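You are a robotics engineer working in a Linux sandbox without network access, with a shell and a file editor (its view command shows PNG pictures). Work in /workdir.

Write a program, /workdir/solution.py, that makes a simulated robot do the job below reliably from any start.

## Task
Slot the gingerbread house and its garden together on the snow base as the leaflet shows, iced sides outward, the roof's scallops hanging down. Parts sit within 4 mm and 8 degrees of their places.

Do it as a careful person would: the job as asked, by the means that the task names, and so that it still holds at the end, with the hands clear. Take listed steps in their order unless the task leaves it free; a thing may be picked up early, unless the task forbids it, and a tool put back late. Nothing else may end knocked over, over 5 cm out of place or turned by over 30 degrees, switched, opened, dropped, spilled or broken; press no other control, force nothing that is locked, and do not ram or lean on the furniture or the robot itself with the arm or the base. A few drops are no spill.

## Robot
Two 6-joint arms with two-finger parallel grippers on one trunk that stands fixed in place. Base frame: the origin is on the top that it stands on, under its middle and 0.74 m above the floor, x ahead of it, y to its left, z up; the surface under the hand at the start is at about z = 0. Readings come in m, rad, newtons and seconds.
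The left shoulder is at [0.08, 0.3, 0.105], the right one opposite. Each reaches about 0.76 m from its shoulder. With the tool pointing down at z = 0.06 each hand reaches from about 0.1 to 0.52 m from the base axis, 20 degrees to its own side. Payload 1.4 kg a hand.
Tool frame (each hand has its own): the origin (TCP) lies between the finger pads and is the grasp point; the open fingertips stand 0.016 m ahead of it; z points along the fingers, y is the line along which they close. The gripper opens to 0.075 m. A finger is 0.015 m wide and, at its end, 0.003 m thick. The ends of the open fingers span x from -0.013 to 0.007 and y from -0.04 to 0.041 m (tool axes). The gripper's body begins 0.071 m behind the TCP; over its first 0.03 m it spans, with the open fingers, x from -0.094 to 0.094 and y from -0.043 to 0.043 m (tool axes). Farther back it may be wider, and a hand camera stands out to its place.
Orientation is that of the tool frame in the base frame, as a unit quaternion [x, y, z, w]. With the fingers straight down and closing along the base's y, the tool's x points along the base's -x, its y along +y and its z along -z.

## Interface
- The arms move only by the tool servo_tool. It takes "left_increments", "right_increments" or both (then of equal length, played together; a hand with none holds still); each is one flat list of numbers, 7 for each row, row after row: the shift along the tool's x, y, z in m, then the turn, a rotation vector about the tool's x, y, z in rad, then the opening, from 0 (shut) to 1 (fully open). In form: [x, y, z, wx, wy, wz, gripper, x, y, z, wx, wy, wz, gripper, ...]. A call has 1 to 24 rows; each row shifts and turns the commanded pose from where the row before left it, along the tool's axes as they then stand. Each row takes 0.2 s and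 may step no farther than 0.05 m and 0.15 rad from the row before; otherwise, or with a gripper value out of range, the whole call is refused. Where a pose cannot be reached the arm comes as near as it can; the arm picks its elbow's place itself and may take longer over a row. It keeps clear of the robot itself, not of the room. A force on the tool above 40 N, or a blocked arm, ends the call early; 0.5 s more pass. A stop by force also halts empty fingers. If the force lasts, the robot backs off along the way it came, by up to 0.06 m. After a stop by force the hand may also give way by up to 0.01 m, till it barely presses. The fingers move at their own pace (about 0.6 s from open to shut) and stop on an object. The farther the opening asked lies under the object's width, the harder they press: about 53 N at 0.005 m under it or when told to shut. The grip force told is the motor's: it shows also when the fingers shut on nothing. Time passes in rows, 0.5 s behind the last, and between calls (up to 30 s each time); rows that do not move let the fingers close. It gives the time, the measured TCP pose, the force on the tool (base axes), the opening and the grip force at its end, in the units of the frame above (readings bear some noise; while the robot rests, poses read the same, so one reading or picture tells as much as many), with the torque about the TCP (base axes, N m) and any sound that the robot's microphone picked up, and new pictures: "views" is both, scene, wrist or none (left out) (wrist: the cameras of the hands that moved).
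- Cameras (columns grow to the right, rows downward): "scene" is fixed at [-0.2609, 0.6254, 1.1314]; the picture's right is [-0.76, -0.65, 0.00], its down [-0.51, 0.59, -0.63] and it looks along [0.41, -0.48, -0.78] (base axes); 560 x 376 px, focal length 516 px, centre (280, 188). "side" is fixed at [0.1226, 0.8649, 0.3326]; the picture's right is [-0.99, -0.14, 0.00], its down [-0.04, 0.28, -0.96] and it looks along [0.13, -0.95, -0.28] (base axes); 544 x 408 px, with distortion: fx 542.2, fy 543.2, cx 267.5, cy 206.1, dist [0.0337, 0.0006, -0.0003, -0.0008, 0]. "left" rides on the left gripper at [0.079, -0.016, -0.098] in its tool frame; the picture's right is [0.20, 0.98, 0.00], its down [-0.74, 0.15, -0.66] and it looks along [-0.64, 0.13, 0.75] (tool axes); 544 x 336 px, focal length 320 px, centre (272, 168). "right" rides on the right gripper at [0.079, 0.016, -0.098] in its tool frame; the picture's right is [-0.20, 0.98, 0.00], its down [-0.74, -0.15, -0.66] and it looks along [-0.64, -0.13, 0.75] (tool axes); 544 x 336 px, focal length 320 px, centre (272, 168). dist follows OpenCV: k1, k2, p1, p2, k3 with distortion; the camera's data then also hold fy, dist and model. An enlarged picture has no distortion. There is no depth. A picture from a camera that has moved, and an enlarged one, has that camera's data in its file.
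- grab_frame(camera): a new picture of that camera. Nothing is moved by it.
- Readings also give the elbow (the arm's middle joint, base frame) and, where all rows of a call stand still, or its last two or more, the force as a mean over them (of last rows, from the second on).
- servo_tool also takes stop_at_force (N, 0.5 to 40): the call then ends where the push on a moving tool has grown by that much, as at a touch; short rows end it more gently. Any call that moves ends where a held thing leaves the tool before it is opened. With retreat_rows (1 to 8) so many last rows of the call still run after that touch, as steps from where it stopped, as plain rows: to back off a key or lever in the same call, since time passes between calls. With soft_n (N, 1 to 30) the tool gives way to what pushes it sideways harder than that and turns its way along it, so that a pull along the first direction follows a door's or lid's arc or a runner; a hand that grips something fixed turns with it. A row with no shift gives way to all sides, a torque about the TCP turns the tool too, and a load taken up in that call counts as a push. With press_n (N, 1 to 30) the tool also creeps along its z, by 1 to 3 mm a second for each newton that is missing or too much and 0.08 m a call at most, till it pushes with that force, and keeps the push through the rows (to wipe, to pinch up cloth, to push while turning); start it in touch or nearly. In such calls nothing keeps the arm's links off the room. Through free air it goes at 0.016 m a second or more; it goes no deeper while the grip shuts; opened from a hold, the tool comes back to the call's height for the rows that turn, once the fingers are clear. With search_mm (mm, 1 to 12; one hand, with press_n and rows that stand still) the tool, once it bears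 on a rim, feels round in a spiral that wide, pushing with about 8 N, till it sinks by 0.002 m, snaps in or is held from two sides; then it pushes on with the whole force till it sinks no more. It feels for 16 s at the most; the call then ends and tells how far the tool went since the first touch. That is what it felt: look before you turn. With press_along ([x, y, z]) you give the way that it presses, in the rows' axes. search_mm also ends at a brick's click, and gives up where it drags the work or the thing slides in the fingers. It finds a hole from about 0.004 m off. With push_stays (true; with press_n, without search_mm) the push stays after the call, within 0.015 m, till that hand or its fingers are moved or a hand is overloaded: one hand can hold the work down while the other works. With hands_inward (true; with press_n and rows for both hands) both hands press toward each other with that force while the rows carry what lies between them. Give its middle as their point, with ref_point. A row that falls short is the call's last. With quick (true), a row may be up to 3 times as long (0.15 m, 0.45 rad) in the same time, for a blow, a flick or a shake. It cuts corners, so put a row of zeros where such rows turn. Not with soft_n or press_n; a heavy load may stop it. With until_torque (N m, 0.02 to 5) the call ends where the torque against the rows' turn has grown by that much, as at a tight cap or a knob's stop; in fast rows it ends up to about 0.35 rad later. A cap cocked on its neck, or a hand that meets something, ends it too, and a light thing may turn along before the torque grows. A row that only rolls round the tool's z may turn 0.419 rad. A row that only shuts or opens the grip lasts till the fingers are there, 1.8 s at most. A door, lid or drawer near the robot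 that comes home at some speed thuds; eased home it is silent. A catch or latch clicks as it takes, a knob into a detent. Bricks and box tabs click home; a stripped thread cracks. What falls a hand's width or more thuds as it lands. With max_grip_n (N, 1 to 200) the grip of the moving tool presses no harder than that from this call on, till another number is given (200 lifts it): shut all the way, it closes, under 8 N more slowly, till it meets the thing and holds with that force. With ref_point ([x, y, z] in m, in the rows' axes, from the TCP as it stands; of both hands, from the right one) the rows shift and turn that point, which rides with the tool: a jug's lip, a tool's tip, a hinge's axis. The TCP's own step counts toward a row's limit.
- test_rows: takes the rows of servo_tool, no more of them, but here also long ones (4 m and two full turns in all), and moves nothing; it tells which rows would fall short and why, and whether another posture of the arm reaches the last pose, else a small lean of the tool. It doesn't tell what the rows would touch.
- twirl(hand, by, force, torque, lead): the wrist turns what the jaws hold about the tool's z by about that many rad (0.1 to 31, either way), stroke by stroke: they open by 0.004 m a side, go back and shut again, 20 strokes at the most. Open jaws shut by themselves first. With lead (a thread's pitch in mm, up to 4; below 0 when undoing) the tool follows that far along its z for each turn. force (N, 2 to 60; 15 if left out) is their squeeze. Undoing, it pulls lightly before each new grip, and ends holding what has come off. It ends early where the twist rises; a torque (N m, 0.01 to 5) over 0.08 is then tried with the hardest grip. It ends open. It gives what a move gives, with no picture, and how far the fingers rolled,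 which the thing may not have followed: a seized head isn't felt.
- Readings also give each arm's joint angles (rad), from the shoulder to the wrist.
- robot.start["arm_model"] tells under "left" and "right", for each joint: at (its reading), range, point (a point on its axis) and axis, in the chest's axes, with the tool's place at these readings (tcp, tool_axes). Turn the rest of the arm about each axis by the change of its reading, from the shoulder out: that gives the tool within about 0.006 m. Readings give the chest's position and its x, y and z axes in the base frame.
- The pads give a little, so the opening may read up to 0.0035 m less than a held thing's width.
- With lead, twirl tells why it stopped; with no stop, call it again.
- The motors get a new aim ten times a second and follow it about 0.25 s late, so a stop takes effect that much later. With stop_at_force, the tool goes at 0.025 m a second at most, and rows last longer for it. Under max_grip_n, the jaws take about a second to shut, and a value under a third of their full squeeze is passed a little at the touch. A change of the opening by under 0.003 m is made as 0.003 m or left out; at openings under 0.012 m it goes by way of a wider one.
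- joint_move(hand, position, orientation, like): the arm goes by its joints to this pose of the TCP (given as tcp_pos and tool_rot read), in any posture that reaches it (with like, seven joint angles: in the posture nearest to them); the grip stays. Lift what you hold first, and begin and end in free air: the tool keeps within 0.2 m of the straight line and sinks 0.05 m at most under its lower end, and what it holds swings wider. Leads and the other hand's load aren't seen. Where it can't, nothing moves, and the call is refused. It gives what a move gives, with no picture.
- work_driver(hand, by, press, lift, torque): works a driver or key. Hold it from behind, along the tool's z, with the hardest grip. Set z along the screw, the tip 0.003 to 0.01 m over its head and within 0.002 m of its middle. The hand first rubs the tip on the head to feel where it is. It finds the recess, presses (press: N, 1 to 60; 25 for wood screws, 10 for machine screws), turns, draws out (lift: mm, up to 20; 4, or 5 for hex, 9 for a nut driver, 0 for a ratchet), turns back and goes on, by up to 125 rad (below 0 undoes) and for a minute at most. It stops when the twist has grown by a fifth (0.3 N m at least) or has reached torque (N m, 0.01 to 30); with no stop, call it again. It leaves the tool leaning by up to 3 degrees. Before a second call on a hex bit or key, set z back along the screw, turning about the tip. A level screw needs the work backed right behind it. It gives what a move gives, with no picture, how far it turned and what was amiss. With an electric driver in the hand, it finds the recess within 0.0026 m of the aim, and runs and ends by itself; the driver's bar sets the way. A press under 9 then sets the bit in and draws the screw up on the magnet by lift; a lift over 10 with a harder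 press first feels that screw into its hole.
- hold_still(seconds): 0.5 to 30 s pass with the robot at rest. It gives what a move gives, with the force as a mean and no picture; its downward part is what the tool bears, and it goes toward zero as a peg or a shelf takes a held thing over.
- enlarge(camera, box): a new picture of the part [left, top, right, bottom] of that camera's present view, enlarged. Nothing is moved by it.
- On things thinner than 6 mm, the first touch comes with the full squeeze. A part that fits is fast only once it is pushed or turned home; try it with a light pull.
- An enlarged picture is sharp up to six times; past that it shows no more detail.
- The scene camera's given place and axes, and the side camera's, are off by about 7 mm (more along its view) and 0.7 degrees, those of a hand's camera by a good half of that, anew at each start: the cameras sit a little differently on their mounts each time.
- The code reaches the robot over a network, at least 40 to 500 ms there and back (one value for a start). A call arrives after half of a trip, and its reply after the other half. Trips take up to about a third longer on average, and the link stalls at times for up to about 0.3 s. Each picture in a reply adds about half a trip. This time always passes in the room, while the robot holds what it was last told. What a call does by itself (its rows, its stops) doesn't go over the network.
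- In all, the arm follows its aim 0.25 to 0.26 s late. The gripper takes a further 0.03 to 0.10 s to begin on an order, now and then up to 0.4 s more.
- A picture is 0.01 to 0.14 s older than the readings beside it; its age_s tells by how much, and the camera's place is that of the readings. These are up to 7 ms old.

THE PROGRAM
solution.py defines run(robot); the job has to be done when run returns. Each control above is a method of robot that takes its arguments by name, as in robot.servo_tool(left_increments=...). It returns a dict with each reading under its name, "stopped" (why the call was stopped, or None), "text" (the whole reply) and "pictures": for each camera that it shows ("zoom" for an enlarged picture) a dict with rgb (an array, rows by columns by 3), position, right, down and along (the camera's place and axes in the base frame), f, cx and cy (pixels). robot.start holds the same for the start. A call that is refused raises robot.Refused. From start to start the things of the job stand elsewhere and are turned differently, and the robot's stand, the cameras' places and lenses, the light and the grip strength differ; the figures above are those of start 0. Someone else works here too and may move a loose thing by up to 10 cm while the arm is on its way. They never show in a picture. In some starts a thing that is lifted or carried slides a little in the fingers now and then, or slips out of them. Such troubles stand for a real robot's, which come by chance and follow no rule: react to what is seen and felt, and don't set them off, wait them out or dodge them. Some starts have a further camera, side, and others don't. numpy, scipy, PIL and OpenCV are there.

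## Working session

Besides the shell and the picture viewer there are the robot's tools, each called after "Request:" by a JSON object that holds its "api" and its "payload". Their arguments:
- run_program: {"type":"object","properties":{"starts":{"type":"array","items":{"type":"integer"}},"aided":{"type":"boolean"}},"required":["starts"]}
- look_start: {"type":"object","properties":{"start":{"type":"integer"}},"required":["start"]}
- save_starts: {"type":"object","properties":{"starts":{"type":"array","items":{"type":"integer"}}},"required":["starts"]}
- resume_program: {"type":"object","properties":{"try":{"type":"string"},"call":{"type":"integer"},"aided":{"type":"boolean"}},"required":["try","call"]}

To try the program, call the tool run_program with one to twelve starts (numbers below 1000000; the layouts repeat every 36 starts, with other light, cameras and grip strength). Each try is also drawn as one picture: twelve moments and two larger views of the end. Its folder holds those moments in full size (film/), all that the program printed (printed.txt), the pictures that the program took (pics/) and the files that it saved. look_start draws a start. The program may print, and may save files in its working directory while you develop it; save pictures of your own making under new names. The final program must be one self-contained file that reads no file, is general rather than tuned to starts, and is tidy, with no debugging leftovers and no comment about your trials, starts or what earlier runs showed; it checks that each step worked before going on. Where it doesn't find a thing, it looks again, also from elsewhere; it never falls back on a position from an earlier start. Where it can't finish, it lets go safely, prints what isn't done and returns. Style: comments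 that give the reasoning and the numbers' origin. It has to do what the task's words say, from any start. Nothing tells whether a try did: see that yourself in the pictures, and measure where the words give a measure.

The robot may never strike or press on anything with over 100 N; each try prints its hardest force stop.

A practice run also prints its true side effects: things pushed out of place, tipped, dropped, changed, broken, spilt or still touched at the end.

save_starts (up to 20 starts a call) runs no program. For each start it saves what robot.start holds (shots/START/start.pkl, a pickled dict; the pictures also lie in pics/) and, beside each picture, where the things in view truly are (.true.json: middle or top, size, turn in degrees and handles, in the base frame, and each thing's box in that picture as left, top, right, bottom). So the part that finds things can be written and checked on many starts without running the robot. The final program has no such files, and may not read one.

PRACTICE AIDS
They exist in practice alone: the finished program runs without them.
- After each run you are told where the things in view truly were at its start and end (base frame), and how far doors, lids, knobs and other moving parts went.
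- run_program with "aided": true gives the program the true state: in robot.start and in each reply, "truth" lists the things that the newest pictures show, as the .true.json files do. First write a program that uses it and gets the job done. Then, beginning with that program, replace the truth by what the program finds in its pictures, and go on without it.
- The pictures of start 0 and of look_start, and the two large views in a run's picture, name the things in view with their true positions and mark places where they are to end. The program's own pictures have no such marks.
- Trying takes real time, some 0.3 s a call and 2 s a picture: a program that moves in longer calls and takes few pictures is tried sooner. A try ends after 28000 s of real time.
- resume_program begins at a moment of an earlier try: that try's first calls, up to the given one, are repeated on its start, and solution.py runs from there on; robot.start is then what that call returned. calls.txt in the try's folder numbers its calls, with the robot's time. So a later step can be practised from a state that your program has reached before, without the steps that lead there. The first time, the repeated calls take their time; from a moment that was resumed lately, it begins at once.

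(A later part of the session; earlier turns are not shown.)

```bash
cd /workdir/dev; cat cell.py plan.py
```

```text
from plan import *
from contextlib import contextmanager, suppress
#--
# ---------------------------------------------------------------------------------------------------------------
# The work cell: where everything is, how that is seen, and how the arms get about.
# Spreads are in m along x, y, z and in rad about them.
# ---------------------------------------------------------------------------------------------------------------
FIXED_CAMERA_DOUBT = [0.006, 0.006, 0.012, 0.01, 0.01, 0.01]  # the data sheet's 7 mm and 0.7 degrees
HAND_CAMERA_DOUBT = [0.003, 0.003, 0.007, 0.005, 0.005, 0.005]
STANDING = [0.001, 0.002, 0.0003, 0.005, 0.03, 0.012]  # the play of a part in a rack
LYING = [0.003, 0.003, 0.0005, 0.01, 0.01, 0.1]  # a loose part on the ground
PARKED = np.array([(swing, -0.45, elbow, 1.1, np.pi / 2, 0) for swing in (0, -0.3, -0.6) for elbow in (1.95, 1.45)])
OUTLOOKS = np.array([(x, y, 0.03) for x in (0.22, 0.33, 0.45) for y in (-0.37, -0.2, 0.025, 0.22, 0.39)])
# A loose part that hasn't been found yet may lie anywhere in this layer.
BLANKET = Thing('blanket', Shape().box(50, 600, -520, 560, 0, 35, 'unknown').done())


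class Cell:
    def __init__(self, robot):
        self.robot = robot
        self.arms = {hand: Arm(robot, hand) for hand in SIDE}
        self.arms['left'].partner, self.arms['right'].partner = self.arms['right'], self.arms['left']
        self.kit = [Thing(kind, SHAPES[kind]) for kind in ('base', 'board')]
        self.parts = [Thing(kind, SHAPES[kind], T) for kind, T in RACKED]
        self.stand = Thing('stand', POLE, rough=True)
        self.snapshots = []

    def scenery(self):
        """All that a camera may see, with the arms and what they hold where they are now."""
        things = self.kit + self.parts + [self.stand]
        for arm in self.arms.values():
            arm.body.T, arm.body.shape = arm.tool(), gripper_shape(arm.opening)
            frames = arm.frames(arm.q)
            things += [arm.body] + [Thing('link', shape, frames[k], rough=True) for k, shape in LINK_SHAPES.items()]
            if arm.held:
                arm.held.T = arm.body.T @ arm.seat
        return things

    def hiders(self):
        """A copy of the robot as it stands now, for what it hides in a picture."""
        return [Thing(thing.name, thing.shape, thing.T, rough=True) for thing in self.scenery() if thing.rough]

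    def fixtures(self, spared):
        """All that stands still, but for one part."""
        return self.kit + [part for part in self.parts if part is not spared] + [self.stand, Thing('room', ROOM)]

    def obstacles(self, arm):
        self.scenery()
        other = arm.partner
        return self.fixtures(arm.held) + [Thing('arm', Balls(*other.balls(other.q, other.opening)))]

    def locate(self, pictures):
        """Finds the robot's place in the kit's frame with the fixed cameras: the model's colours are tried at a grid
        of places and turns, and the best of them are refined by their edges."""
        pictures = {name: pictures[name] for name in ('scene', 'side') if name in pictures}
        x, y, yaw = (a.ravel() for a in np.meshgrid(*[np.arange(-0.2, 0.201, 0.0125)] * 2, np.radians(np.arange(-20, 21, 4))))
        middle = np.array([0.35, 0.025, 0])
        places = shift(middle + np.c_[x, y, 0 * x]) @ turn(2, yaw) @ shift(-middle)
        view = View(pictures['scene'], Thing('camera', None, camera_pose(pictures['scene'])))
        caster = Caster(view, self.kit + self.parts)
        pixels = np.stack(np.meshgrid(*(np.arange(-20.0, n + 20, 3) for n in view.size)), -1).reshape(-1, 2)
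        faces, depth = caster.cast(pixels)
        chosen = np.random.default_rng(0).permutation(np.nonzero(faces >= 0)[0])[:600]
        points = view.T[:3, 3] + view.rays(pixels[chosen]) * depth[chosen, None]
        model = Probes.emphasise(caster.colours[faces[chosen]])
        model -= model.mean(0)
        scores = []
        for chunk in np.array_split(places, 12):
            seen = Probes.emphasise(view.sample(view.project(move(chunk, points))[0], 2.0))
            seen -= seen.mean(1, keepdims=True)
            scores.append((seen * model).sum((1, 2)) / np.sqrt((seen ** 2).sum((1, 2)) + 1))
        scores, results = np.concatenate(scores), []
        for _ in range(4):
            best = scores.argmax()
            scores[np.hypot(x - x[best], y - y[best]) < 0.03] = -np.inf
            self.stand_at(inv(places[best]))
            cameras = {name: Thing(name, None, self.stand.T @ camera_pose(picture)) for name, picture in pictures.items()}
            ties = [Tie(self.stand, None, self.stand.T, [0.012, 0.012, 0.0005, 0.0005, 0.0005, 0.035], self.stand.T @ shift(middle))]
            ties += [Tie(cameras[name], self.stand, camera_pose(picture), FIXED_CAMERA_DOUBT) for name, picture in pictures.items()]
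            things = self.scenery()
            fit = Fit([(View(picture, cameras[name]), things) for name, picture in pictures.items()], ties).run()
            results.append((fit.support(), self.stand.T))
            if results[-1][0] > 0.5:
                break
        support, T = max(results, key=lambda result: result[0])
        self.stand_at(T)
        return support

    def stand_at(self, T):
        self.stand.T = T
        for arm in self.arms.values():
            arm.stand = T

    def picture(self, hand, points=None):
        """A hand camera's picture, enlarged to hold just these points, but to no less than the model's 0.33 mm a pixel."""
        arm = self.arms[hand]
        whole = View(arm.lens, arm.body, arm.eye)
        if points is not None:
            px, depth = whole.project(points)
            size = whole.size * min(1, max(*((np.ptp(px, axis=0) + 24) / whole.size), 0.00033 * whole.f / depth.mean()))
            corner = np.clip((px.min(0) + px.max(0) - size) / 2, 0, whole.size - size)
            if size[0] < 0.85 * whole.size[0]:
                box = [int(v) for v in (*corner, *(corner + size))]
                return View(self.robot.enlarge(camera=hand, box=box)['pictures']['zoom'], arm.body, arm.eye)
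        return View(self.robot.grab_frame(camera=hand)['pictures'][hand], arm.body, arm.eye)

    def fit(self, views, focus=None, ties=(), touching=None):
        """Fits the tools and the things with ties to the views, and tells how well the part in `focus` shows. An arm
        that is `touching` something bends, so nothing is learnt about it then."""
        things = self.scenery()
        scenes = [(view, things) for view in views]
        arms = [arm for arm in self.arms.values() if any(view.mount is arm.body for view in views)]
        ties = [*ties, *(Tie(arm.body, None, arm.body.T, arm.doubt()[0] + (arm is touching) * 16 * arm.SCATTER) for arm in arms)]
        fit, share = fit_part(scenes, focus, ties) if focus else (Fit(scenes, ties).run(), 0)
        for arm in arms:
            if arm is not touching and any(view.mount is arm.body and fit.support(view=view) > SEEN for view in views):
                arm.learn(arm.body.T, fit.spread(arm.body))
            if arm.held and share > 0.4:
                arm.seat = inv(arm.body.T) @ arm.held.T
        if focus and share < 0.35 and not focus.base:
            focus.thing.T = focus.T
        return share

    @staticmethod
    def resting(part):
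        """The tie of a part that waits to be taken."""
        if part.name not in SWEETS and part.T[2, 2] > 0.95:
            return Tie(part, None, part.T, STANDING)
        return Tie(part, None, part.T, LYING, inv(part.T) @ shift(move(part.T, part.shape.middle)))

    def find_eye(self, arm, pictures):
        """Finds how the hand camera sits on its mount from the outline of the open fingers."""
        camera = Thing('camera', None, camera_mount(arm.hand))
        fingers = [Thing('finger', shape, shift(0, side * arm.opening / 2, 0)) for side, shape in FINGERS.items()]
        Fit([(View(picture, camera), fingers) for picture in pictures], [Tie(camera, None, camera.T, HAND_CAMERA_DOUBT)]).run()
        arm.eye = camera.T

    def travel(self, arm, goal, margin=0.012):
        """Takes the arm to these joint angles on a free way. It slows at corners, which it would cut otherwise."""
        way = route(arm, goal, self.obstacles(arm), arm.load(), margin) if slack(goal) > 0 else None
        if way is None:
            raise NoWay('no free way')
        path = []
        for a, b in zip(way, way[1:]):
            share = np.linspace(0, np.pi, int(span(a, b) / 0.02) + 4)[1:]
            path.append(a + np.outer((1 - np.cos(share)) / 2, b - a))
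        arm.follow(np.vstack(path))

    def needs(self, arm, poses):
        """The room that an arm is going to take at these poses of its tool."""
        return [Thing('arm', Balls(*arm.balls(q, arm.opening))) for q in map(arm.joints, poses) if slack(q) > 0]

    def park(self, arm, blockers=()):
        """Draws the arm in, and swings it out or up where the other arm needs the room. Its fingers open, out of the view."""
        gap = clearance(arm, PARKED, 0.075, self.obstacles(arm) + list(blockers), most=0.05)
        home = PARKED[gap.round(3).argmax()]
        if span(arm.q, home) > 0.03:
            self.travel(arm, home, 0.02)
        if arm.grip < 1:
            arm.open_to(0.075)

    def vantages(self, arm, points, facings, blockers=(), distance=(0.2, 0.6)):
        """Joint angles from which the hand camera sees the points, the best first. `facings`: good sides to see them from."""
        count, target = 20000, points.mean(0)
        facings = facings / np.linalg.norm(facings, axis=1)[:, None]
        toward = RANDOM.standard_normal((count, 3)) * 0.6 + RANDOM.choice(facings, count)
        toward /= np.linalg.norm(toward, axis=1)[:, None]
        far = RANDOM.uniform(*distance, count)
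        right = np.cross(toward, RANDOM.standard_normal((count, 3)))
        right /= np.linalg.norm(right, axis=1)[:, None]
        cameras = shift(target + toward * far[:, None])
        cameras[:, :3, :3] = np.stack([right, np.cross(right, toward), -toward], -1)
        # The fingers fill the picture's lower half, so the target goes into the upper one.
        q = arm.joints(cameras @ turn(1, RANDOM.uniform(-0.15, 0.15, count)) @ turn(0, -0.18) @ inv(arm.eye))
        cost = 3 * (1 - (toward @ facings.T).max(1)) + 3 * far + 0.7 * span(q, arm.q)
        order = np.argsort(cost)
        order = order[((slack(q) > 0.12) & (toward[:, 2] > 0.1))[order]][:400]
        things = self.obstacles(arm) + list(blockers)
        order = order[clearance(arm, q[order], arm.opening, things + [BLANKET], most=0.03) > 0.025]
        # Rays end a little short of the points, which lie on things.
        rays = cameras[order, None, :3, 3] - points
        length = np.linalg.norm(rays, axis=2, keepdims=True)
        steps = np.r_[0.012:0.1:0.004, 0.1:0.3:0.012][:, None]
        along = points[:, None] + (rays / length)[:, :, None] * np.minimum(steps, length[..., None] - 0.02)
        hidden = (gaps(along, np.zeros(1), things, most=0.003) < 0.002).mean(1) if len(order) else 0
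        return q[order[np.argsort(cost[order] + 4 * hidden)]]

    def watch(self, arm, *args, **options):
        """Takes the hand camera to a vantage, if there is one that it can get to."""
        for q in self.vantages(arm, *args, **options)[:4]:
            with suppress(NoWay):
                self.travel(arm, q, 0.02)
                arm.relax()
                return

    def wake(self):
        """Finds the kit, lifts the hands clear and learns how their cameras sit."""
        if self.locate(self.robot.start['pictures']) < 0.4:
            raise Stopped('the kit is not in sight')
        for hand, arm in self.arms.items():
            pictures = [self.robot.start['pictures'][hand]]
            raised = inverse_kinematics(hand, shift(0, 0, 0.028) @ arm.measured)
            # The wrist can't point straight down much higher than this, so the hand tips outward as it rises on.
            tipped = inverse_kinematics(hand, shift(-0.02, 0, 0.1) @ about(arm.measured[:3, 3], turn(1, -0.45)) @ arm.measured)
            for q in (raised, tipped):
                arm.follow(np.linspace(arm.q, q, 8)[1:])
                pictures.append(self.robot.grab_frame(camera=hand)['pictures'][hand])
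            self.find_eye(arm, pictures)
            self.fit([View(pictures[-1], arm.body, arm.eye)])

    def survey(self):
        """Each hand looks over its own side and the snow base from several sides, which also teaches its arm's errors."""
        for arm in self.arms.values():
            s = SIDE[arm.hand]
            for y, facing in ((0.25 * s, (-0.6, 0, 1)), (0.2 * s, (0, 0.7 * s, 1)), (HOUSE_Y / 1000, (0, s, 0.9)),
                              (HOUSE_Y / 1000, (-0.7, 0.3 * s, 1)), (0.25 * s, (0.2, -0.4 * s, 1))):
                self.snapshot(arm, move(shift(0.35, y, 0.03), [(-0.05, 0, 0), (0.05, 0, 0)]), [facing], (0.27, 0.4))
            self.park(arm)

    def snapshot(self, arm, points, facings, distance):
        """Takes a picture from a vantage and keeps it, with the robot as it stands in it."""
        self.watch(arm, points, np.array(facings), distance=distance)
        view = self.picture(arm.hand)
        self.fit([view])
        robot = self.hiders()
        self.snapshots.append((view.fix(), robot))
        return view

    def onlooker(self, point):
        """The arm on this point's side, with the other one out of its way."""
        arm = self.arms['left' if point[1] > HOUSE_Y / 1000 else 'right']
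        self.park(arm.partner)
        return arm

    def study(self, part):
        """Takes two close snapshots of a part, the second across the first."""
        skin = SKINS[part.name]
        points = move(part.T, skin[::len(skin) // 8 + 1])
        arm = self.onlooker(points.mean(0))
        around = [(np.cos(a), np.sin(a), 1) for a in np.arange(8) * np.pi / 4]
        x, y, _ = self.snapshot(arm, points, around, (0.2, 0.35)).T[:3, 3] - points.mean(0)
        self.snapshot(arm, points, [(y, -x, np.hypot(x, y)), (-y, x, np.hypot(x, y))], (0.2, 0.35))

    def glances(self, part, snapshots):
        """Snapshots, beside what would be in them without this part."""
        others = self.kit + [other for other in self.parts if other is not part]
        return [Glance(view, others + robot) for view, robot in snapshots]

    def likeness(self, part, snapshots):
        """How far the colours bear out that the part is where it is thought to be: from -1 (gone) to 1."""
        return vote(self.glances(part, snapshots), part.shape.spots(80), part.T)

    def polish(self, focus, snapshots):
        """Fits a part's edges in snapshots, and tells how well it shows."""
        part = focus.thing
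        things = self.kit + [other for other in self.parts if other is not part] + [part]
        share = fit_part([(view, things + robot) for view, robot in snapshots], focus)[1]
        if share < 0.35:
            part.T = focus.T
        return share

    def spot(self, part, likely):
        """Gives a part the pose that the snapshots' colours favour most, and returns its vote. Besides the `likely`
        poses it is tried all over the table, standing and lying, and then ever closer to the three best spots."""
        glances, shape = self.glances(part, self.snapshots), part.shape
        attitudes = turn(1, np.array([0, 0.5, -0.5]) * np.pi) @ shift(-shape.middle)

        def tried(x, y, yaw, attitude, count):
            spots = shape.spots(count)
            poses = grounded(shift(np.c_[x, y, 0 * x]) @ turn(2, yaw) @ attitudes[attitude], spots[0])
            return poses, vote(glances, spots, poses)
        x, y = GRID[::3, ::3].reshape(-1, 2).T
        scores = tried(x, y, RANDOM.uniform(-np.pi, np.pi, len(x)), RANDOM.integers(0, 3, len(x)), 30)[1]
        found = list(zip(vote(glances, shape.spots(80), likely) + 0.05, likely))
        for _ in range(3):
            k = scores.argmax()
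            scores[np.hypot(x - x[k], y - y[k]) < 0.03] = -1
            best, attitude = np.array([x[k], y[k], 0]), RANDOM.integers(0, 3, 3000)
            reach = np.array([0.4 * np.ptp(shape.corners)] * 2 + [np.pi])
            for narrowing in (1, 0.25, 0.08):
                draws = best + narrowing * reach * RANDOM.uniform(-1, 1, (len(attitude), 3))
                poses, votes = tried(*draws.T, attitude, 80)
                best, attitude = draws[votes.argmax()], np.full(400, attitude[votes.argmax()])
            found.append((votes.max(), poses[votes.argmax()]))
        score, part.T = max(found, key=lambda entry: entry[0])
        return score

    def find(self, part, likely):
        """Looks for a part from more and more outlooks, the nearest first. Whatever looks like it is studied closely.
        A true part gets a vote of 0.45 or more then; the board's rim and the like stay under that."""
        outlooks = sorted(OUTLOOKS, key=lambda point: np.linalg.norm(point - part.T[:3, 3]))
        studied = []
        while outlooks:
            score = self.spot(part, likely) if self.snapshots else 0
            middle = move(part.T, part.shape.middle)
            if score > 0.3 and all(np.linalg.norm(middle - point) > 0.02 for point in studied):
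                studied.append(middle)
                self.study(part)
            elif score > 0.43:
                self.polish(self.resting(part), self.snapshots[-2:])
                return True
            else:
                point = outlooks.pop(0)
                self.snapshot(self.onlooker(point), point[None], [(0, 0, 1)], (0.25, 0.4))
        return False
from arm import *
from scipy.sparse.csgraph import dijkstra
from scipy.spatial.distance import cdist
#--
# ---------------------------------------------------------------------------------------------------------------
# Planning: clearances, routes and grasps.
# ---------------------------------------------------------------------------------------------------------------
RANDOM = np.random.default_rng(0)  # shared, so that a second try goes another way
LEVERS = np.array([0.42, 0.42, 0.38, 0.28, 0.22, 0.13])  # about how far (m) the hand's outermost bits go per rad


class Balls:
    """An arm that stands still, as an obstacle for the other."""

    def __init__(self, middles, radii):
        self.middles, self.radii = middles, radii
        self.corners = np.vstack([middles - radii[:, None], middles + radii[:, None]])

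    def distance(self, points, within):
        result = np.full(len(points), np.inf)
        large = self.radii > 0.02
        for group in (large, ~large):
            middles, radii = self.middles[group], self.radii[group]
            rows = (np.maximum(middles.min(0) - points, points - middles.max(0)).max(1) < within + radii.max()).nonzero()[0]
            for chunk in np.array_split(rows, len(rows) // 20000 + 1):
                result[chunk] = np.minimum(result[chunk], (cdist(points[chunk], middles) - radii).min(1, initial=np.inf))
        return result


def gaps(points, radii, things, most=0.02):
    """The least gap, up to `most`, between the things and each set of balls (the last two axes of `points`)."""
    flat, radii = points.reshape(-1, 3), np.broadcast_to(radii, points.shape[:-1]).ravel()
    within, gap = radii + most, np.full(len(flat), float(most))
    lows, highs = (flat - within[:, None]).T.copy(), (flat + within[:, None]).T.copy()
    for thing in things:
        box = move(thing.T, thing.shape.corners)
        near = ((lows < box.max(0)[:, None]) & (highs > box.min(0)[:, None])).all(0).nonzero()[0]
        if len(near):
            gap[near] = np.minimum(gap[near], thing.shape.distance(move(inv(thing.T), flat[near]), within[near]) - radii[near])
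    return gap.reshape(points.shape[:-1]).min(-1)


def clearance(arm, q, opening, things, load=None, most=0.02):
    """The least gap for each row of joint angles. `load`: points in the tool's frame that ride along."""
    if not len(q):
        return np.zeros(0)
    points, radii = arm.balls(q, opening)
    if load is not None:
        points, radii = np.concatenate([points, move(arm.frames(q)[:, 6], load)], 1), np.r_[radii, np.zeros(len(load))]
    # The first five balls are the arm's own foot and upper arm, which the hand may swing into.
    hand = np.r_[len(LINK_BALLS):len(LINK_BALLS) + 16, len(LINK_BALLS) + 16:len(radii):5]
    own = np.linalg.norm(points[:, hand, None] - points[:, None, :5], axis=3) - radii[hand, None] - radii[:5]
    return np.minimum(gaps(points[:, 2:], radii[2:], things, most), own.min((1, 2)))


def span(a, b):
    return np.linalg.norm((b - a) * LEVERS, axis=-1)


def route(arm, goal, things, load, margin=0.012):
    """Corners of a short free way in joint space, or None. Edges of a random map are tested only when they are wanted."""
    def gap(q):
        return clearance(arm, q, arm.opening, things, load, margin + 0.001)
    ends = np.array([arm.q, goal])
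    end_gaps = gap(ends)
    end_gaps -= 0.001 + 0.25 * np.abs(end_gaps)
    # Most ways go up, across and down, so the map begins with the ends raised by the shoulder.
    raised = (ends[:, None] - np.outer((0.07, 0.15, 0.25, 0.4), (0, 1, 0, 0, 0, 0))).reshape(-1, 6)
    for count in (0, 100, 600):
        nodes = ends[0] + RANDOM.uniform(-0.1, 1.1, (count, 1)) * (ends[1] - ends[0])
        nodes += RANDOM.standard_normal((count, 6)) * RANDOM.uniform(0.02, 0.16, (count, 1)) / np.maximum(LEVERS, 0.25)
        nodes[:, 1] -= RANDOM.uniform(0, 0.3, count)
        nodes = np.vstack([raised, nodes])
        nodes = nodes[slack(nodes) > 0.06]
        nodes = np.vstack([ends, nodes[gap(nodes) > margin]])
        cost = span(nodes[:, None], nodes) + 0.03
        free = np.zeros(cost.shape, bool)
        for _ in range(80 + count // 2):
            length, previous = dijkstra(cost, indices=0, return_predecessors=True)
            if np.isinf(length[1]):
                break
            way = [1]
            while way[0]:
                way.insert(0, previous[way[0]])
            for i, j in zip(way, way[1:]):
                if not free[i, j]:
                    q = np.linspace(nodes[i], nodes[j], int(cost[i, j] / 0.009))
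                    # An end may be tighter than the margin; the way has to widen from there.
                    wanted = np.minimum(margin, (end_gaps + 0.06 * span(q[:, None], ends)).min(1))
                    if (gap(q) < wanted).any():
                        cost[i, j] = cost[j, i] = np.inf
                        break
                    free[i, j] = free[j, i] = True
            else:
                return nodes[way]
    return None


class Grasps:
    """All ways to hold a kind of part. `poses[k, c]` is the tool in the part's frame for grasp c, turned by the part's
    k-th symmetry. `cost` favours a grip over the part's middle, where a push from below doesn't swivel it."""

    def __init__(self, kind):
        shape = SHAPES[kind]
        self.symmetries = turn(2, np.arange(0, 2 * np.pi - 0.01, 2 * np.pi / dict(stick=24, gumdrop=24, chimney=4, ridge=2).get(kind, 1)))
        across_x, across_z = turn(2, np.pi / 2), turn(0, np.pi / 2)
        # A pinch: its middle (mm), a turn that brings y to its direction, its width, how far (mm) ahead of the TCP, a cost.
        if kind == 'stick':
            pinches = [((0, 0, z), np.eye(4), 10, ahead, abs(z - 42) / 60) for z in (26, 34, 42, 50) for ahead in (6, 12)]
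        elif kind == 'gumdrop':
            pinches = [((0, 0, z), np.eye(4), 18, ahead, 0.0) for z in (9, 12) for ahead in (9, 13)]
        elif kind == 'chimney':
            pinches = [((0, 0, z), np.eye(4), 20, ahead, 0.0) for z in (14, 20, 26) for ahead in (7, 12)]
        elif kind == 'ridge':
            pinches = [((x, 0, 4), np.eye(4), 36, ahead, abs(x) / 40 + (ahead > 9) / 3) for x in range(-60, 61, 10) for ahead in (8, 13)]
            pinches += [((x, y, 4), across_z, 8, 11, 2 + abs(x) / 40) for x in (-67, 67) for y in (-10, 0, 10)]
        else:
            grid = np.stack(np.meshgrid(np.arange(-66, 67, 6), np.arange(6, 118, 6)), -1).reshape(-1, 2)
            inside = -outside(shape.solids[0][0] * 1000, grid)
            pinches = [((0, -u, v), across_x, 7, 7, abs(u) / 30 + max(0, 9 - deep) / 4)
                       for (u, v), deep in zip(grid, inside) if deep > 4.9]
        rolls = (turn(1, np.radians(np.arange(0, 360, 15)))[:, None] @ turn(2, np.array([0, np.pi]))).reshape(-1, 4, 4)
        poses = np.concatenate([shift(np.array(p) / 1000) @ axis @ rolls @ shift(0, 0, -ahead / 1000) for p, axis, _, ahead, _ in pinches])
        width, ahead, cost = (np.repeat([pinch[k] for pinch in pinches], len(rolls)) for k in (2, 3, 4))
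        # How far the part reaches back between the fingers: the hand has to back off that much to come free.
        back = -move(inv(poses), SKINS[kind])
        depth = np.where((back[..., 0] > -0.012) & (back[..., 0] < 0.03 + np.maximum(back[..., 2], 0)), back[..., 2], -1).max(1)
        keep = (depth < 0.05) & (back[..., 2].max(1) < 0.075)
        self.poses, self.width, self.back = self.symmetries[:, None] @ poses[keep], width[keep] / 1000, depth[keep] + 0.026
        self.cost = cost[keep] + np.maximum(depth[keep] - 0.015, 0) * 25
        self.opening = np.minimum(self.width + 0.014, 0.075)


def grasp_costs(arm, tools, back, opening, rise, things, strict=True):
    """What it costs this arm to take or leave a part at each pose of its tool (inf: it can't). The part is to go
    straight up by `rise`, and the open hand straight back. A plan is `strict`, to leave room for an uneven grip."""
    q = arm.joints(np.stack([tools, arm.withdrawn(tools, back), shift(0, 0, rise) @ tools], -3))
    room = slack(q).min(-1)
    cost = np.where(room > (0.05 if strict else 0.02), 8 * np.maximum(0.2 - room, 0) + 0.4 * (1 + tools[..., 2, 2]), np.inf)
    for width in np.unique(opening):
        for step in (q[..., 0, :], q[..., 1, :], (q[..., 0, :] + q[..., 1, :]) / 2, q[..., 2, :]):
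            rows = np.isfinite(cost) & (opening == width)
            gap = clearance(arm, step[rows], width, things, most=0.008)
            cost[rows] += np.where(gap > (0.001 if strict else 0), (0.008 - gap) ** 2 * 30000, np.inf)
    # Nothing should stand between the hand camera and the fingers.
    rows = np.isfinite(cost)
    sight = move(tools[rows], np.outer(np.arange(0.1, 0.8, 0.04), arm.eye[:3, 3]))
    cost[rows] += gaps(sight, np.zeros(1), things, most=0.003) < 0.002
    return cost
```

```bash
cd /workdir/dev; cat arm.py model.py
```

```text
from model import *
#--
# ---------------------------------------------------------------------------------------------------------------
# The robot's body, as balls (x, y, z, radius in mm) that were sized from its outline in pictures.
# ---------------------------------------------------------------------------------------------------------------
LINK_BALLS = np.array([(0, 0, 0, -60, 55), (0, 10, 0, 0, 55)] + [(1, 0, 0, z, 45) for z in (50, 105, 160, 215)]
                      + [(2, 0, 0, 0, 58), (2, 45, 0, 50, 52)] + [(2, x, 0, 60, 42) for x in (100, 150, 200)]
                      + [(3, 0, 0, 0, 48), (3, 35, 0, -30, 45), (3, 68, 0, -74, 44), (4, 0, 0, 0, 44)])


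def gripper_balls(hand, opening):
    """The gripper in the tool's frame. The fingers are points on their skin, no farther apart than a part is thick."""
    balls = [(x, y, -83, 25) for x in (-78, -45, -12) for y in (-23, 0, 23)] + [(-44, 0, -135, 36), (-82, 0, -106, 19)]
    balls += [(89, -18 * SIDE[hand], -107, 25)] + [(x, -0.2 * x * SIDE[hand], x / 5 - 130, 14) for x in (0, 20, 40, 60)]
    for z in (16, 11, 5, -2, -10, -19, -29, -40, -52, -64):
        x0, x1, y0, y1 = (np.interp(z, FINGER[:, 0], FINGER[:, k]) for k in range(1, 5))
        for x in np.linspace(x0, x1, int((x1 - x0) / 13) + 2):
            for y in (y0, np.interp(x, (x0, x1), (0.6 * y1, y1))):
                balls += [(x, side * (y + opening * 500), z, 0) for side in (1, -1)]
    return np.array(balls, float) / 1000


def gripper_shape(opening):
    """What the gripper hides in a picture."""
    shape = Shape().box(-97, 10, -50, 50, -100, -64, 'unknown').box(-75, -13, -31, 31, -165, -100, 'unknown')
    for side, finger_shape in FINGERS.items():
        for quad in finger_shape.quads:
            shape.face(quad * 1000 + (0, side * opening * 500, 0), 'unknown')
    return shape.done()


LINK_SHAPES = {1: Shape().box(-35, 35, -38, 38, -40, 290, 'unknown').done(),
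               2: Shape().box(-40, 250, -35, 35, 0, 95, 'unknown').done(),
               3: Shape().box(-38, 90, -38, 38, -105, 38, 'unknown').done(),
               6: Shape().box(82, 108, -30, 30, -130, -104, 'unknown').box(-15, 85, -18, 18, -135, -115, 'unknown').done()}


class Stopped(Exception):
    """A move or a step did not go as planned."""


class NoWay(Stopped):
    """A move was not begun, since there is no room for it."""


class Arm:
    """Moves one arm by its joints and knows where its tool truly is.

    The readings miss the true pose by several degrees. Offsets of the joints, their flex under the arm's weight, their
    play, and offsets of the base and the tool explain that to about 0.4 mm; every picture refines these numbers."""

    # A joint comes to rest this far (rad) short of its command, give or take 0.003.
    FRICTION = np.array([7.5, 20, 14, 13, 11, 11]) / 1000
    PLAY = 0.003
    # Rows: joint offset (rad), flex (rad per N m), play (rad), base, tool, and the tool's rest in this posture (m, rad).
    GUESS = np.array([[0] * 6, [0, 0.7, 0, 6, 15, 0], [-3, -0.6, -0.4, -0.6, -1, -0.7], [0] * 6, [0] * 6, [0] * 6]) / 1000
    DOUBT = np.array([[20, 25, 25, 50, 50, 35], [0, 1, 1, 5, 12, 0], [1, 0.5, 0.5, 0.5, 0.8, 0.8],
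                      [12, 12, 5, 15, 15, 15], [1, 1, 1, 6, 6, 6], [0.5, 0.5, 0.5, 2.5, 2.5, 2.5]]) / 1000
    SCATTER = np.diag([0.0003] * 3 + [0.0013] * 3) ** 2
    # Link, mass (kg) and its place: rough figures, since flex is learnt per N m of them.
    MASSES = ((1, 1.3, (0, 0, 0.132)), (2, 1.0, (0.12, 0, 0.05)), (3, 0.85, (0, 0, -0.06)), (5, 0.75, (-0.005, 0, -0.07)))

    def __init__(self, robot, hand):
        self.robot, self.hand, self.stand = robot, hand, np.eye(4)
        self.errors, self.covariance = self.GUESS.copy(), np.diag(self.DOUBT.ravel() ** 2)
        self.eye, self.lens = camera_mount(hand), robot.start['pictures'][hand]
        self.heading, self.play = np.zeros(6), np.zeros(6)
        self.grip, self.q, self.partner = 1.0, None, None
        self.held = self.seat = None  # the part in the hand, and its pose in the tool's frame
        self.read(robot.start)
        self.command, self.order, self.run_up = self.measured, self.q, np.array([0, 0, 0, 12, 24, 17]) / 1000
        self.body = Thing(hand, gripper_shape(self.opening), self.tool(), rough=True)

    def read(self, reply):
        """The joint angles are told in steps of 0.1 degrees; the places of tool and elbow (0.1 mm) refine them."""
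        hand = self.hand
        q = np.delete(reply[hand + '_joint angles'], 2)
        self.measured = pose(Rot.from_quat(reply[hand + '_tool_rot']).as_matrix(), reply[hand + '_tcp_pos'])
        frames = links(hand, q)
        axes, origins = joint_axes(hand, frames), frames[:, :3, 3]
        J = np.vstack([np.cross(axes, origins[6] - origins[:6]).T * 8, axes.T,
                       np.cross(axes, origins[2] - origins[:6]).T * (8, 8, 0, 0, 0, 0), np.eye(6)])
        miss = np.r_[(self.measured[:3, 3] - origins[6]) * 8, twist(self.measured @ inv(frames[6]))[3:],
                     (reply[hand + '_elbow'] - origins[2]) * 8, np.zeros(6)]
        q = q + np.linalg.lstsq(J, miss, rcond=None)[0]
        if self.q is not None:
            self.play = np.clip(self.play + (q - self.q) / self.PLAY, -1, 1)
        self.q, self.opening, self.force = q, reply[hand + '_opening'], np.array(reply[hand + '_wrist_force'])
        self.squeeze = reply[hand + '_finger_force']

    def weight_torques(self, q):
        frames = links(self.hand, q)
        axes, torques = joint_axes(self.hand, frames), np.zeros(6)
        for link, mass, place in self.MASSES:
            lever = move(frames[link], place) - frames[:link + 1, :3, 3]
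            torques[:link + 1] += 9.81 * mass * (axes[:link + 1, 1] * lever[:, 0] - axes[:link + 1, 0] * lever[:, 1])
        return torques

    def frames(self, q):
        """The true frames of joints and tool in the kit's frame, good enough for planning."""
        offset, flex, play, base, tool, local = self.errors
        frames = self.stand @ screw(base) @ links(self.hand, q + offset + flex * self.weight_torques(self.q))
        frames[..., 6, :, :] = frames[..., 6, :, :] @ screw(tool + local)
        return frames

    def tool(self, errors=None):
        """The tool's true pose now."""
        offset, flex, play, base, tool, local = self.errors if errors is None else errors
        true = self.q + offset + flex * self.weight_torques(self.q) + play * self.play
        return self.stand @ screw(base) @ links(self.hand, true)[6] @ screw(tool + local)

    def joints(self, T):
        """The readings at which the tool is truly at T, leaving the play aside."""
        offset, flex, play, base, tool, local = self.errors
        q = inverse_kinematics(self.hand, inv(self.stand @ screw(base)) @ T @ inv(screw(tool + local))) - offset
        return q - flex * self.weight_torques(q if q.ndim == 1 and np.isfinite(q).all() else self.q)

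    def withdrawn(self, T, distance):
        """The tool drawn straight back from T. Where the wrist would near its stop, the tool leans outward as it goes."""
        T = T @ shift(np.multiply.outer(distance, (0, 0, -1)))
        q = self.joints(T)
        lean = 0.75 * np.clip(np.nan_to_num(q[..., 3], nan=np.pi) - HIGH[3] + 0.2, 0, 0.4)
        azimuth = turn(2, -SIDE[self.hand] * q[..., 0])
        return about(T[..., :3, 3], azimuth @ turn(1, -lean) @ inv(azimuth)) @ T

    def doubt(self):
        """The covariance of the tool's pose, and how that pose depends on the errors."""
        back = inv(self.tool())
        H = np.array([twist(back @ self.tool(self.errors + step.reshape(6, 6))) for step in np.eye(36) * 1e-5]).T / 1e-5
        return H @ self.covariance @ H.T + self.SCATTER, H

    def learn(self, T, covariance):
        """Takes in the tool's pose as a fit found it, which began from tool() and doubt()."""
        before, H = self.doubt()
        gain = self.covariance @ H.T @ np.linalg.inv(before)
        self.errors = self.errors + (gain @ twist(inv(self.tool()) @ T)).reshape(6, 6)
        self.covariance = self.covariance - gain @ (before - covariance) @ gain.T

    def forget(self):
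        """What was left over in the last posture tells nothing of the next; the rest may have drifted a little."""
        self.errors[5] = self.covariance[30:] = self.covariance[:, 30:] = 0
        self.covariance += np.diag((self.DOUBT * np.c_[[0.004] * 5 + [1]]).ravel() ** 2)

    def balls(self, q, opening):
        """Middles and radii of the balls that make up the arm at these joint angles."""
        frames, gripper = self.frames(q), gripper_balls(self.hand, opening)
        frame = frames[..., LINK_BALLS[:, 0], :, :]
        arm = (frame[..., :3, :3] @ LINK_BALLS[:, 1:4, None])[..., 0] / 1000 + frame[..., :3, 3]
        return np.concatenate([arm, move(frames[..., 6, :, :], gripper[:, :3])], -2), np.r_[LINK_BALLS[:, 4] / 1000, gripper[:, 3]]

    def load(self):
        """Points on what the hand holds, in the tool's frame."""
        return move(self.seat, SKINS[self.held.name]) if self.held else None

    def send(self, commands):
        """Plays commanded joint angles, one a row. The robot rounds increments to 4 places, so that is done here too."""
        if np.isnan(commands).any():
            raise NoWay('out of reach')
        rows = []
        for q in commands:
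            target = links(self.hand, np.clip(q, LOW + 0.01, HIGH - 0.01))[6]
            step = twist(inv(self.command) @ target)
            for T in between(self.command, target, int(max(np.linalg.norm(step[:3]) / 0.048, np.linalg.norm(step[3:]) / 0.145)) + 1):
                row = twist(inv(self.command) @ T).round(4)
                self.command = self.command @ screw(row)
                rows.append([*row, self.grip])
        self.order = np.array(commands[-1])
        return self.play_rows(rows)

    def play_rows(self, rows):
        for k in range(0, len(rows), 24):
            reply = self.robot.servo_tool(**{self.hand + '_increments': np.ravel(rows[k:k + 24]).tolist()})
            self.read(reply)
            self.partner.read(reply)
            if reply['stopped'] or 'out of reach' in reply['text']:
                self.command, self.order = self.measured, self.q
                raise Stopped(reply['stopped'] or 'out of reach')
        return reply

    def follow(self, path):
        """Leads the joints along a path, each command ahead of its joint by the friction."""
        commands, last = [], self.q
        if np.abs(path[-1] - last).max() > 0.25:
            self.forget()
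        for q in path:
            self.heading = np.where(np.abs(q - last) > 0.0003, np.sign(q - last), self.heading)
            self.play = np.clip(self.play + (q - last) / self.PLAY, -1, 1)
            commands.append(q + self.FRICTION * self.heading)
            last = q
        self.q = last
        return self.send(commands)

    def slide(self, T, step=0.004):
        """Moves the tool on a straight line, by about `step` a row."""
        way = twist(inv(self.tool()) @ T)
        count = int(max(np.linalg.norm(way[:3]), 0.15 * np.linalg.norm(way[3:])) / step) + 1
        return self.trace(between(self.tool(), T, count))

    def trace(self, poses):
        path = np.array([self.joints(T) for T in poses])
        if slack(path).min() < 0:
            raise NoWay('out of reach')
        way = np.diff(np.vstack([self.q + self.errors[2] * self.play, path]), axis=0)
        play, steps = self.play, []
        for q, step in zip(path, way):
            play = np.where(np.abs(step) > 0.0015, np.sign(step), play)
            steps.append(q - self.errors[2] * play)
        return self.follow(steps)

    def settle(self, T, point, within=0.001, tries=6):
        """Nudges the joints till `point` (in the tool's frame) and the tool's axes are where T puts them.
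        A joint that is right is left slack; one that sticks gets a little more each time."""
        extra = np.zeros(6)
        for k in range(tries + 1):
            miss = twist(inv(self.tool() @ shift(point)) @ T @ shift(point))
            error = self.joints(T) - self.q - self.errors[2] * self.play
            if k == tries or (np.linalg.norm(miss[:3]) < within and np.linalg.norm(miss[3:]) < 8 * within):
                return miss
            way = np.sign(error) * (np.abs(error) > 0.0012)
            before = self.q
            self.send([self.q + (error - self.errors[2] * (way - self.play) + way * (self.FRICTION - 0.001 + extra)) * np.abs(way)])
            extra = np.where((way * (self.q - before) < 0.6 * np.abs(error)) & (way != 0), extra + 0.002, 0)

    def wrist_plan(self, T, points):
        """For `points` (in the tool's frame) to come where T puts them: the turns of the shoulder and the three wrist
        joints, how far each of those moves the points sideways, and the sideways miss if only the shoulder turns."""
        frames, now = self.frames(self.q), move(self.tool(), points)
        J = np.cross(joint_axes(self.hand, frames)[:, None], now - frames[:6, None, :3, 3])[[1, 3, 4, 5]]
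        miss = move(T, points) - now
        A, b = (np.concatenate([x[..., :2].reshape(*x.shape[:-2], -1), 5 * x[..., 2].mean(-1)[..., None]], -1) for x in (J, miss))
        turns = np.linalg.solve(A @ A.T + 1e-4 * np.eye(4), A @ b)
        left = (miss - J[0] * miss[:, 2].mean() / J[0, :, 2].mean())[:, :2]
        return turns, np.abs(turns) * np.linalg.norm(J[..., :2], axis=2).max(1), np.linalg.norm(left, axis=1).max()

    def align(self, T, points, within, tries=10):
        """Aims the points at their places below. A joint can't take a small step, as it jumps once it breaks free.
        So the wrist joints that are off are drawn back and run up to their mark anew, while all others keep still."""
        for _ in range(tries):
            turns, effects, miss = self.wrist_plan(T, points)
            if miss < within:
                return
            joints = 3 + np.nonzero(effects[1:] >= min(0.6 * within, effects[1:].max()))[0]
            marks = (self.q + self.errors[2] * (self.play - 1))[joints] + turns[joints - 2]
            rows = np.tile(self.order, (5, 1))
            rows[:, joints] = marks + np.outer((0, 0, 1, 1, 0), self.run_up[joints]) - np.outer((1, 1, 0, 0, 0), 0.032)
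            self.send(rows)
            self.play[joints] = 1
            self.run_up[joints] = np.clip(self.run_up[joints] + 0.4 * (marks - self.q[joints]), 0.005, 0.03)

    def dip(self, depth, point):
        """Lowers a point of the tool (raises it, for a depth below 0) by the shoulder alone, which leaves the aim as it is."""
        frames = self.frames(self.q)
        lever = -np.cross(joint_axes(self.hand, frames)[1], move(frames[6], point) - frames[1, :3, 3])[2]
        rows = np.tile(self.order, (6, 1))
        rows[:, 1] = self.q[1] + (0.021 if depth > 0 else -0.027) + depth / lever * np.linspace(-0.25, 1, 6)
        self.send(rows)

    def relax(self):
        return self.send([self.q])

    def open_to(self, width):
        self.grip = min(1.0, width / 0.075)
        return self.send([self.q] * 3)

    def pinch(self, width, squeeze):
        """Closes to about `squeeze` under a thing's width and returns the force; the full grip would break gingerbread.
        The fingers act as a spring of 5 N a mm. They go by whole mm from where they are (by 2 mm at the narrow end), and
        squeeze fully if they stall short of what is asked. So a second row eases the order, too little to move them."""
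        start, wanted = self.opening * 1000, (width - squeeze) * 1000
        if wanted < 12:
            aim = 2 * start + 2 * round(wanted / 2 - start)
            asked = (aim + 0.5, min(aim + 1.35, width * 1000 + 0.3))
        else:
            aim = start + round(wanted - start)
            asked = (aim, aim + 1.3)
        self.grip = asked[1] / 75
        # A row that stands still would wait for the fingers.
        self.play_rows([[0, 0, step, 0, 0, 0, mm / 75] for step, mm in zip((0.0002, -0.0002), asked)])
        return self.squeeze
from vision import *
#--
# ---------------------------------------------------------------------------------------------------------------
# The kit. Sizes are in mm, measured in enlarged pictures. The kit's frame has z = 0 on the table, x toward the
# leaflet and y to the left. A flat part's frame has its origin in the middle of its foot, z up, the icing toward -x.
# ---------------------------------------------------------------------------------------------------------------
FRONT = np.array([[0, 0, -1.0], [-1, 0, 0], [0, 1, 0]])  # (right, up, out of the iced side) in a part's frame
HOUSE_X, HOUSE_Y, SNOW_Z, SLOT_Z, MAT_Z, RACK_Z = 395, 25, 27, 17, 9, 12
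SLOPE, LUG, SHOULDER = 114.8, 62.1, 106.3  # a gable's slope is |u| + v = SLOPE, from the lug up to the shoulder


def at(x, y, z, yaw=0.0):
    return shift(np.array([x, y, z]) / 1000) @ turn(2, np.radians(yaw))


def plate(outline, *piping, colour='icing'):
    shape = Shape().prism([outline], -3.5, 3.5, 'ginger', FRONT, bevel=0.45)
    for points in piping:
        shape.line(np.array(points, float), 3.9, 2.0, colour, FRONT)
    return shape.done()


def gable(*piping):
    half = [(38.7, 0), (40.7, 2), (40.7, 32), (49.3, 32), (49.3, 2), (51.3, 0), (65, 0), (65, 45.3), (73.6, 54), (68.6, 59),
            (LUG, SLOPE - LUG), (SLOPE - SHOULDER, SHOULDER), (5, SHOULDER), (5, 115.5), (2.5, 118)]
    wave = np.array([(9, 101), (14, 93.5), (20, 90), (25, 82.5), (30.5, 79.5), (35.5, 72), (41, 69), (46.5, 60.5), (52, 57.5)])
    return plate(mirrored(half), wave, wave * (-1, 1), *piping)


def ridge_strip():
    shape = Shape().prism([rect(-75, 75, -18, 18)] + [rect(x - 4.5, x + 4.5, -5.8, 5.8) for x in (-52, 52)], 0, 8, 'ginger')
    for x in (-31, 31):
        shape.prism([circle(x, 0, 12.3, 16), circle(x, 0, 9.7, 16)], 8, 14, 'icing')
    return shape.prism([rect(-13.5, 13.5, -13.5, 13.5), rect(-10.7, 10.7, -10.7, 10.7)], 8, 14, 'icing').done()


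def snow_base():
    slots = [(x, HOUSE_Y + side * y, a, b) for side in (-1, 1)
             for x, y, a, b in ((HOUSE_X, 45, 70.8, 4.25), (288, 72, 4.25, 10.8), (238, 60, 4.25, 30.8), (302, 26, 5.75, 5.75))]
    holes = [circle(x, y, a) if a == b else rect(x - a, x + a, y - b, y + b) for x, y, a, b in slots]
    shape = Shape().prism([rect(220, 480, -85, 135)] + holes, MAT_Z, SNOW_Z, 'snow', inside='hollow')
    for x, y, a, b in slots:
        shape.face(np.c_[rect(x - a, x + a, y - b, y + b), np.full(4, SLOT_Z)], 'hollow')
        rim = rect(x - a - 2.0, x + a + 2.0, y - b - 2.0, y + b + 2.0)
        shape.line(np.vstack([rim, rim[:1]]), SNOW_Z + 0.1, 1.5, 'rim')
    for k in range(5):
        shape.patch(circle(236 + 21 * k, HOUSE_Y - 4 * (-1) ** k, 8, 16), SNOW_Z + 0.25, 'dot')
    return shape.done()


# Racks: middle, half length, half length of the slot.
RACKS = ([(x, 250, 84, 76.7) for x in (240, 310, 390, 465)] + [(x, -200, 84, 76.7) for x in (400, 475)]
         + [(320, y, 38, 11.8) for y in (-155, -240)] + [(240, y, 38, 31.7) for y in (-155, -245)])


def board():
    shape = Shape().box(210, 500, -395, 445, 0, 8, 'wood').box(214, 496, -391, 441, 8, MAT_Z, 'mat')
    for x, y, length, slot in RACKS:
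        hole = rect(x - 4.3, x + 4.3, y - slot, y + slot)
        shape.prism([rect(x - 12, x + 12, y - length, y + length), hole], MAT_Z, 21, 'wood')
        shape.face(np.c_[hole, np.full(4, RACK_Z)], 'wood')
    shape.prism([rect(367, 473, -359, -331)] + [circle(x, -345, 5.75) for x in (385, 455)], MAT_Z, 27, 'wood')
    for x in (260, 340):
        shape.box(x - 5, x + 5, 367, 417, MAT_Z, 19, 'wood')
    return shape.done()


SHAPES = dict(
    wall=plate(mirrored([(70, 0), (70, 70), (58.3, 70), (56.3, 68), (56.3, 40), (47.7, 40), (47.7, 68), (45.7, 70)]),
               *[[(u + d, 26), (u + d, 50)] for u in (-22, 22) for d in (-11, 0, 11)],
               *[[(u - 11, v), (u + 11, v)] for u in (-22, 22) for v in (26, 38, 50)]),
    door=gable(np.vstack([[(16, 2)], circle(0, 36.4, 16, 9, 0, np.pi), [(-16, 2)]])),
    window=gable(circle(0, 50.5, 16, 17, 0, 2 * np.pi), [(-16, 50.5), (16, 50.5)], [(0, 34.5), (0, 66.5)]),
    roof=plate(rect(-75, 75, 0, 66), *[circle(u, 63.2 - 13.5 * row, 9.2, 5, np.pi, 2 * np.pi) for row in range(4)
                                       for u in np.arange(-54 - 9 * (row % 2), 64, 18)]),
    tree=plate(mirrored([(10, 0), (10, 17), (27, 17), (12, 37), (21, 37), (7, 55), (13.5, 55), (0, 76)]),
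               [(0, 69), (-7, 58), (7, 49), (-14, 40), (12, 30), (-19, 20)], colour='green'),
    man=plate(mirrored([(10, 0), (10, 12), (16, 13), (18, 19), (11, 31), (11, 37), (22, 36), (25, 41), (22, 46), (5.5, 49),
                        *circle(0, 59, 10, 6, -0.9, np.pi / 2).round(2)]), [(-19, 36), (-19, 44)], [(19, 36), (19, 44)]),
    fence=plate(mirrored([(30, 0), (30, 30), (24, 36), (18, 30), (12, 36), (6, 30), (0, 36)]),
                *[[(u, 14), (u, 32)] for u in range(-24, 25, 12)]),
    ridge=ridge_strip(),
    stick=Shape().lathe([(3.8, 0), (5, 1.3), (5, 58.7), (3.8, 60)], 'icing').done(),
    gumdrop=Shape().lathe([(7.5, 0), (8.9, 1.5), (8.9, 13.5), (6, 21)], 'red').done(),
    chimney=Shape().prism([rect(-9.9, 9.9, -9.9, 9.9)], 0, 31.7, 'cocoa').prism([rect(-9.9, 9.9, -9.9, 9.9)], 31.7, 36, 'icing', bevel=0.45).done(),
    base=snow_base(), board=board())
SKINS = {kind: SHAPES[kind].skin() for kind in SHAPES if kind not in ('base', 'board')}

RACKED = [('wall', at(240, 250, RACK_Z)), ('wall', at(310, 250, RACK_Z)), ('roof', at(390, 250, RACK_Z)),
          ('roof', at(465, 250, RACK_Z)), ('door', at(400, -200, RACK_Z)), ('window', at(475, -200, RACK_Z)),
          ('tree', at(320, -155, RACK_Z)), ('man', at(320, -240, RACK_Z)), ('fence', at(240, -155, RACK_Z)),
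          ('fence', at(240, -245, RACK_Z)), ('ridge', at(300, 392, 19)), ('stick', at(385, -345, RACK_Z)),
          ('stick', at(455, -345, RACK_Z))]
SWEETS = ('gumdrop', 'gumdrop', 'chimney')  # these are strewn about

# A map of the table (m), and the height of the bare kit on it.
GRID = np.stack(np.meshgrid(np.arange(0.05, 0.58, 0.002), np.arange(-0.52, 0.56, 0.002), indexing='ij'), -1)
GROUND = np.max([(outside(loop, GRID.reshape(-1, 2)) < 0) * top for kind in ('base', 'board')
                 for loop, bottom, top, frame in SHAPES[kind].solids], 0).reshape(GRID.shape[:2])


def grounded(poses, points):
    """The poses, each lowered or raised till these points of a part just touch the ground."""
    points = move(poses, points)
    cells = np.clip(np.rint((points[..., :2] - GRID[0, 0]) / 0.002).astype(int), 0, np.array(GROUND.shape) - 1)
    return shift(np.outer((GROUND[cells[..., 0], cells[..., 1]] - points[..., 2]).max(1), (0, 0, 1))) @ poses


def camera_mount(hand):
    """The hand camera's pose in the tool's frame, from the robot's data sheet."""
    s = SIDE[hand]
    axes = np.array([(0.2 * s, 0.98, 0), (-0.74, 0.15 * s, -0.66), (-0.64, 0.13 * s, 0.75)]).T
    return pose(Rot.from_matrix(axes).as_matrix(), (0.079, -0.016 * s, -0.098))


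# A finger is a wedge, fitted to its outline in the hand camera. Rows: z, x from, x to, y from, y to (tool's frame).
FINGER = np.array([(-54, -78, 6.5, 3.2, 25.3), (-45, -61.4, 6.5, 2.9, 21.1), (-30, -45, 6.6, 1.8, 14.5), (-16, -32.1, 6.8, 0.8, 8.2),
                   (-4, -21, 6.6, 0, 5.6), (6, -11.9, 6.8, -0.3, 3.7), (14, -4, 6.6, -0.3, 2.3), (16, -3.5, 5.3, 0.3, 1.9)])


def finger(side):
    rings = [np.array([(x1, y0, z), (x1, y1, z), (x0, min(y0 + 3, y1), z), (x0, y0, z)])[::side] * (1, side, 1)
             for z, x0, x1, y0, y1 in FINGER]
    return Shape().loft(rings, 'finger', -1).box(-97, 7, *sorted((side * 3.2, side * 26)), -70, -54, 'unknown', False).done()


FINGERS = {side: finger(side) for side in (1, -1)}

# What the arms must keep off: table, back wall, right wall, its foam panel, the cabinet, and the room that the leaflet
# may take (it leans back by 23 degrees or more and stands up to 50 mm to either side).
ROOM = (Shape().box(-200, 900, -700, 900, -100, 0, 'table').box(725, 900, -700, 900, 0, 900, 'table')
        .box(-200, 900, -700, -545, 0, 900, 'table').box(-200, 260, -700, -495, 0, 900, 'table')
        .box(290, 900, 580, 900, 0, 205, 'table')
        .prism([[(515, 0), (760, 0), (760, 290), (638, 290)]], -310, 240, 'paper', np.array([[1, 0, 0], [0, 0, -1], [0, 1, 0]])).done())
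# The camera pole, in the robot's frame.
POLE = (Shape().box(-45, 45, -45, 45, 0, 70, 'unknown')
        .prism([[(-25, 0), (25, 0), (-42, 500), (-92, 500)]], -25, 25, 'unknown', np.array([[1, 0, 0], [0, 0, -1], [0, 1, 0]])).done())
```

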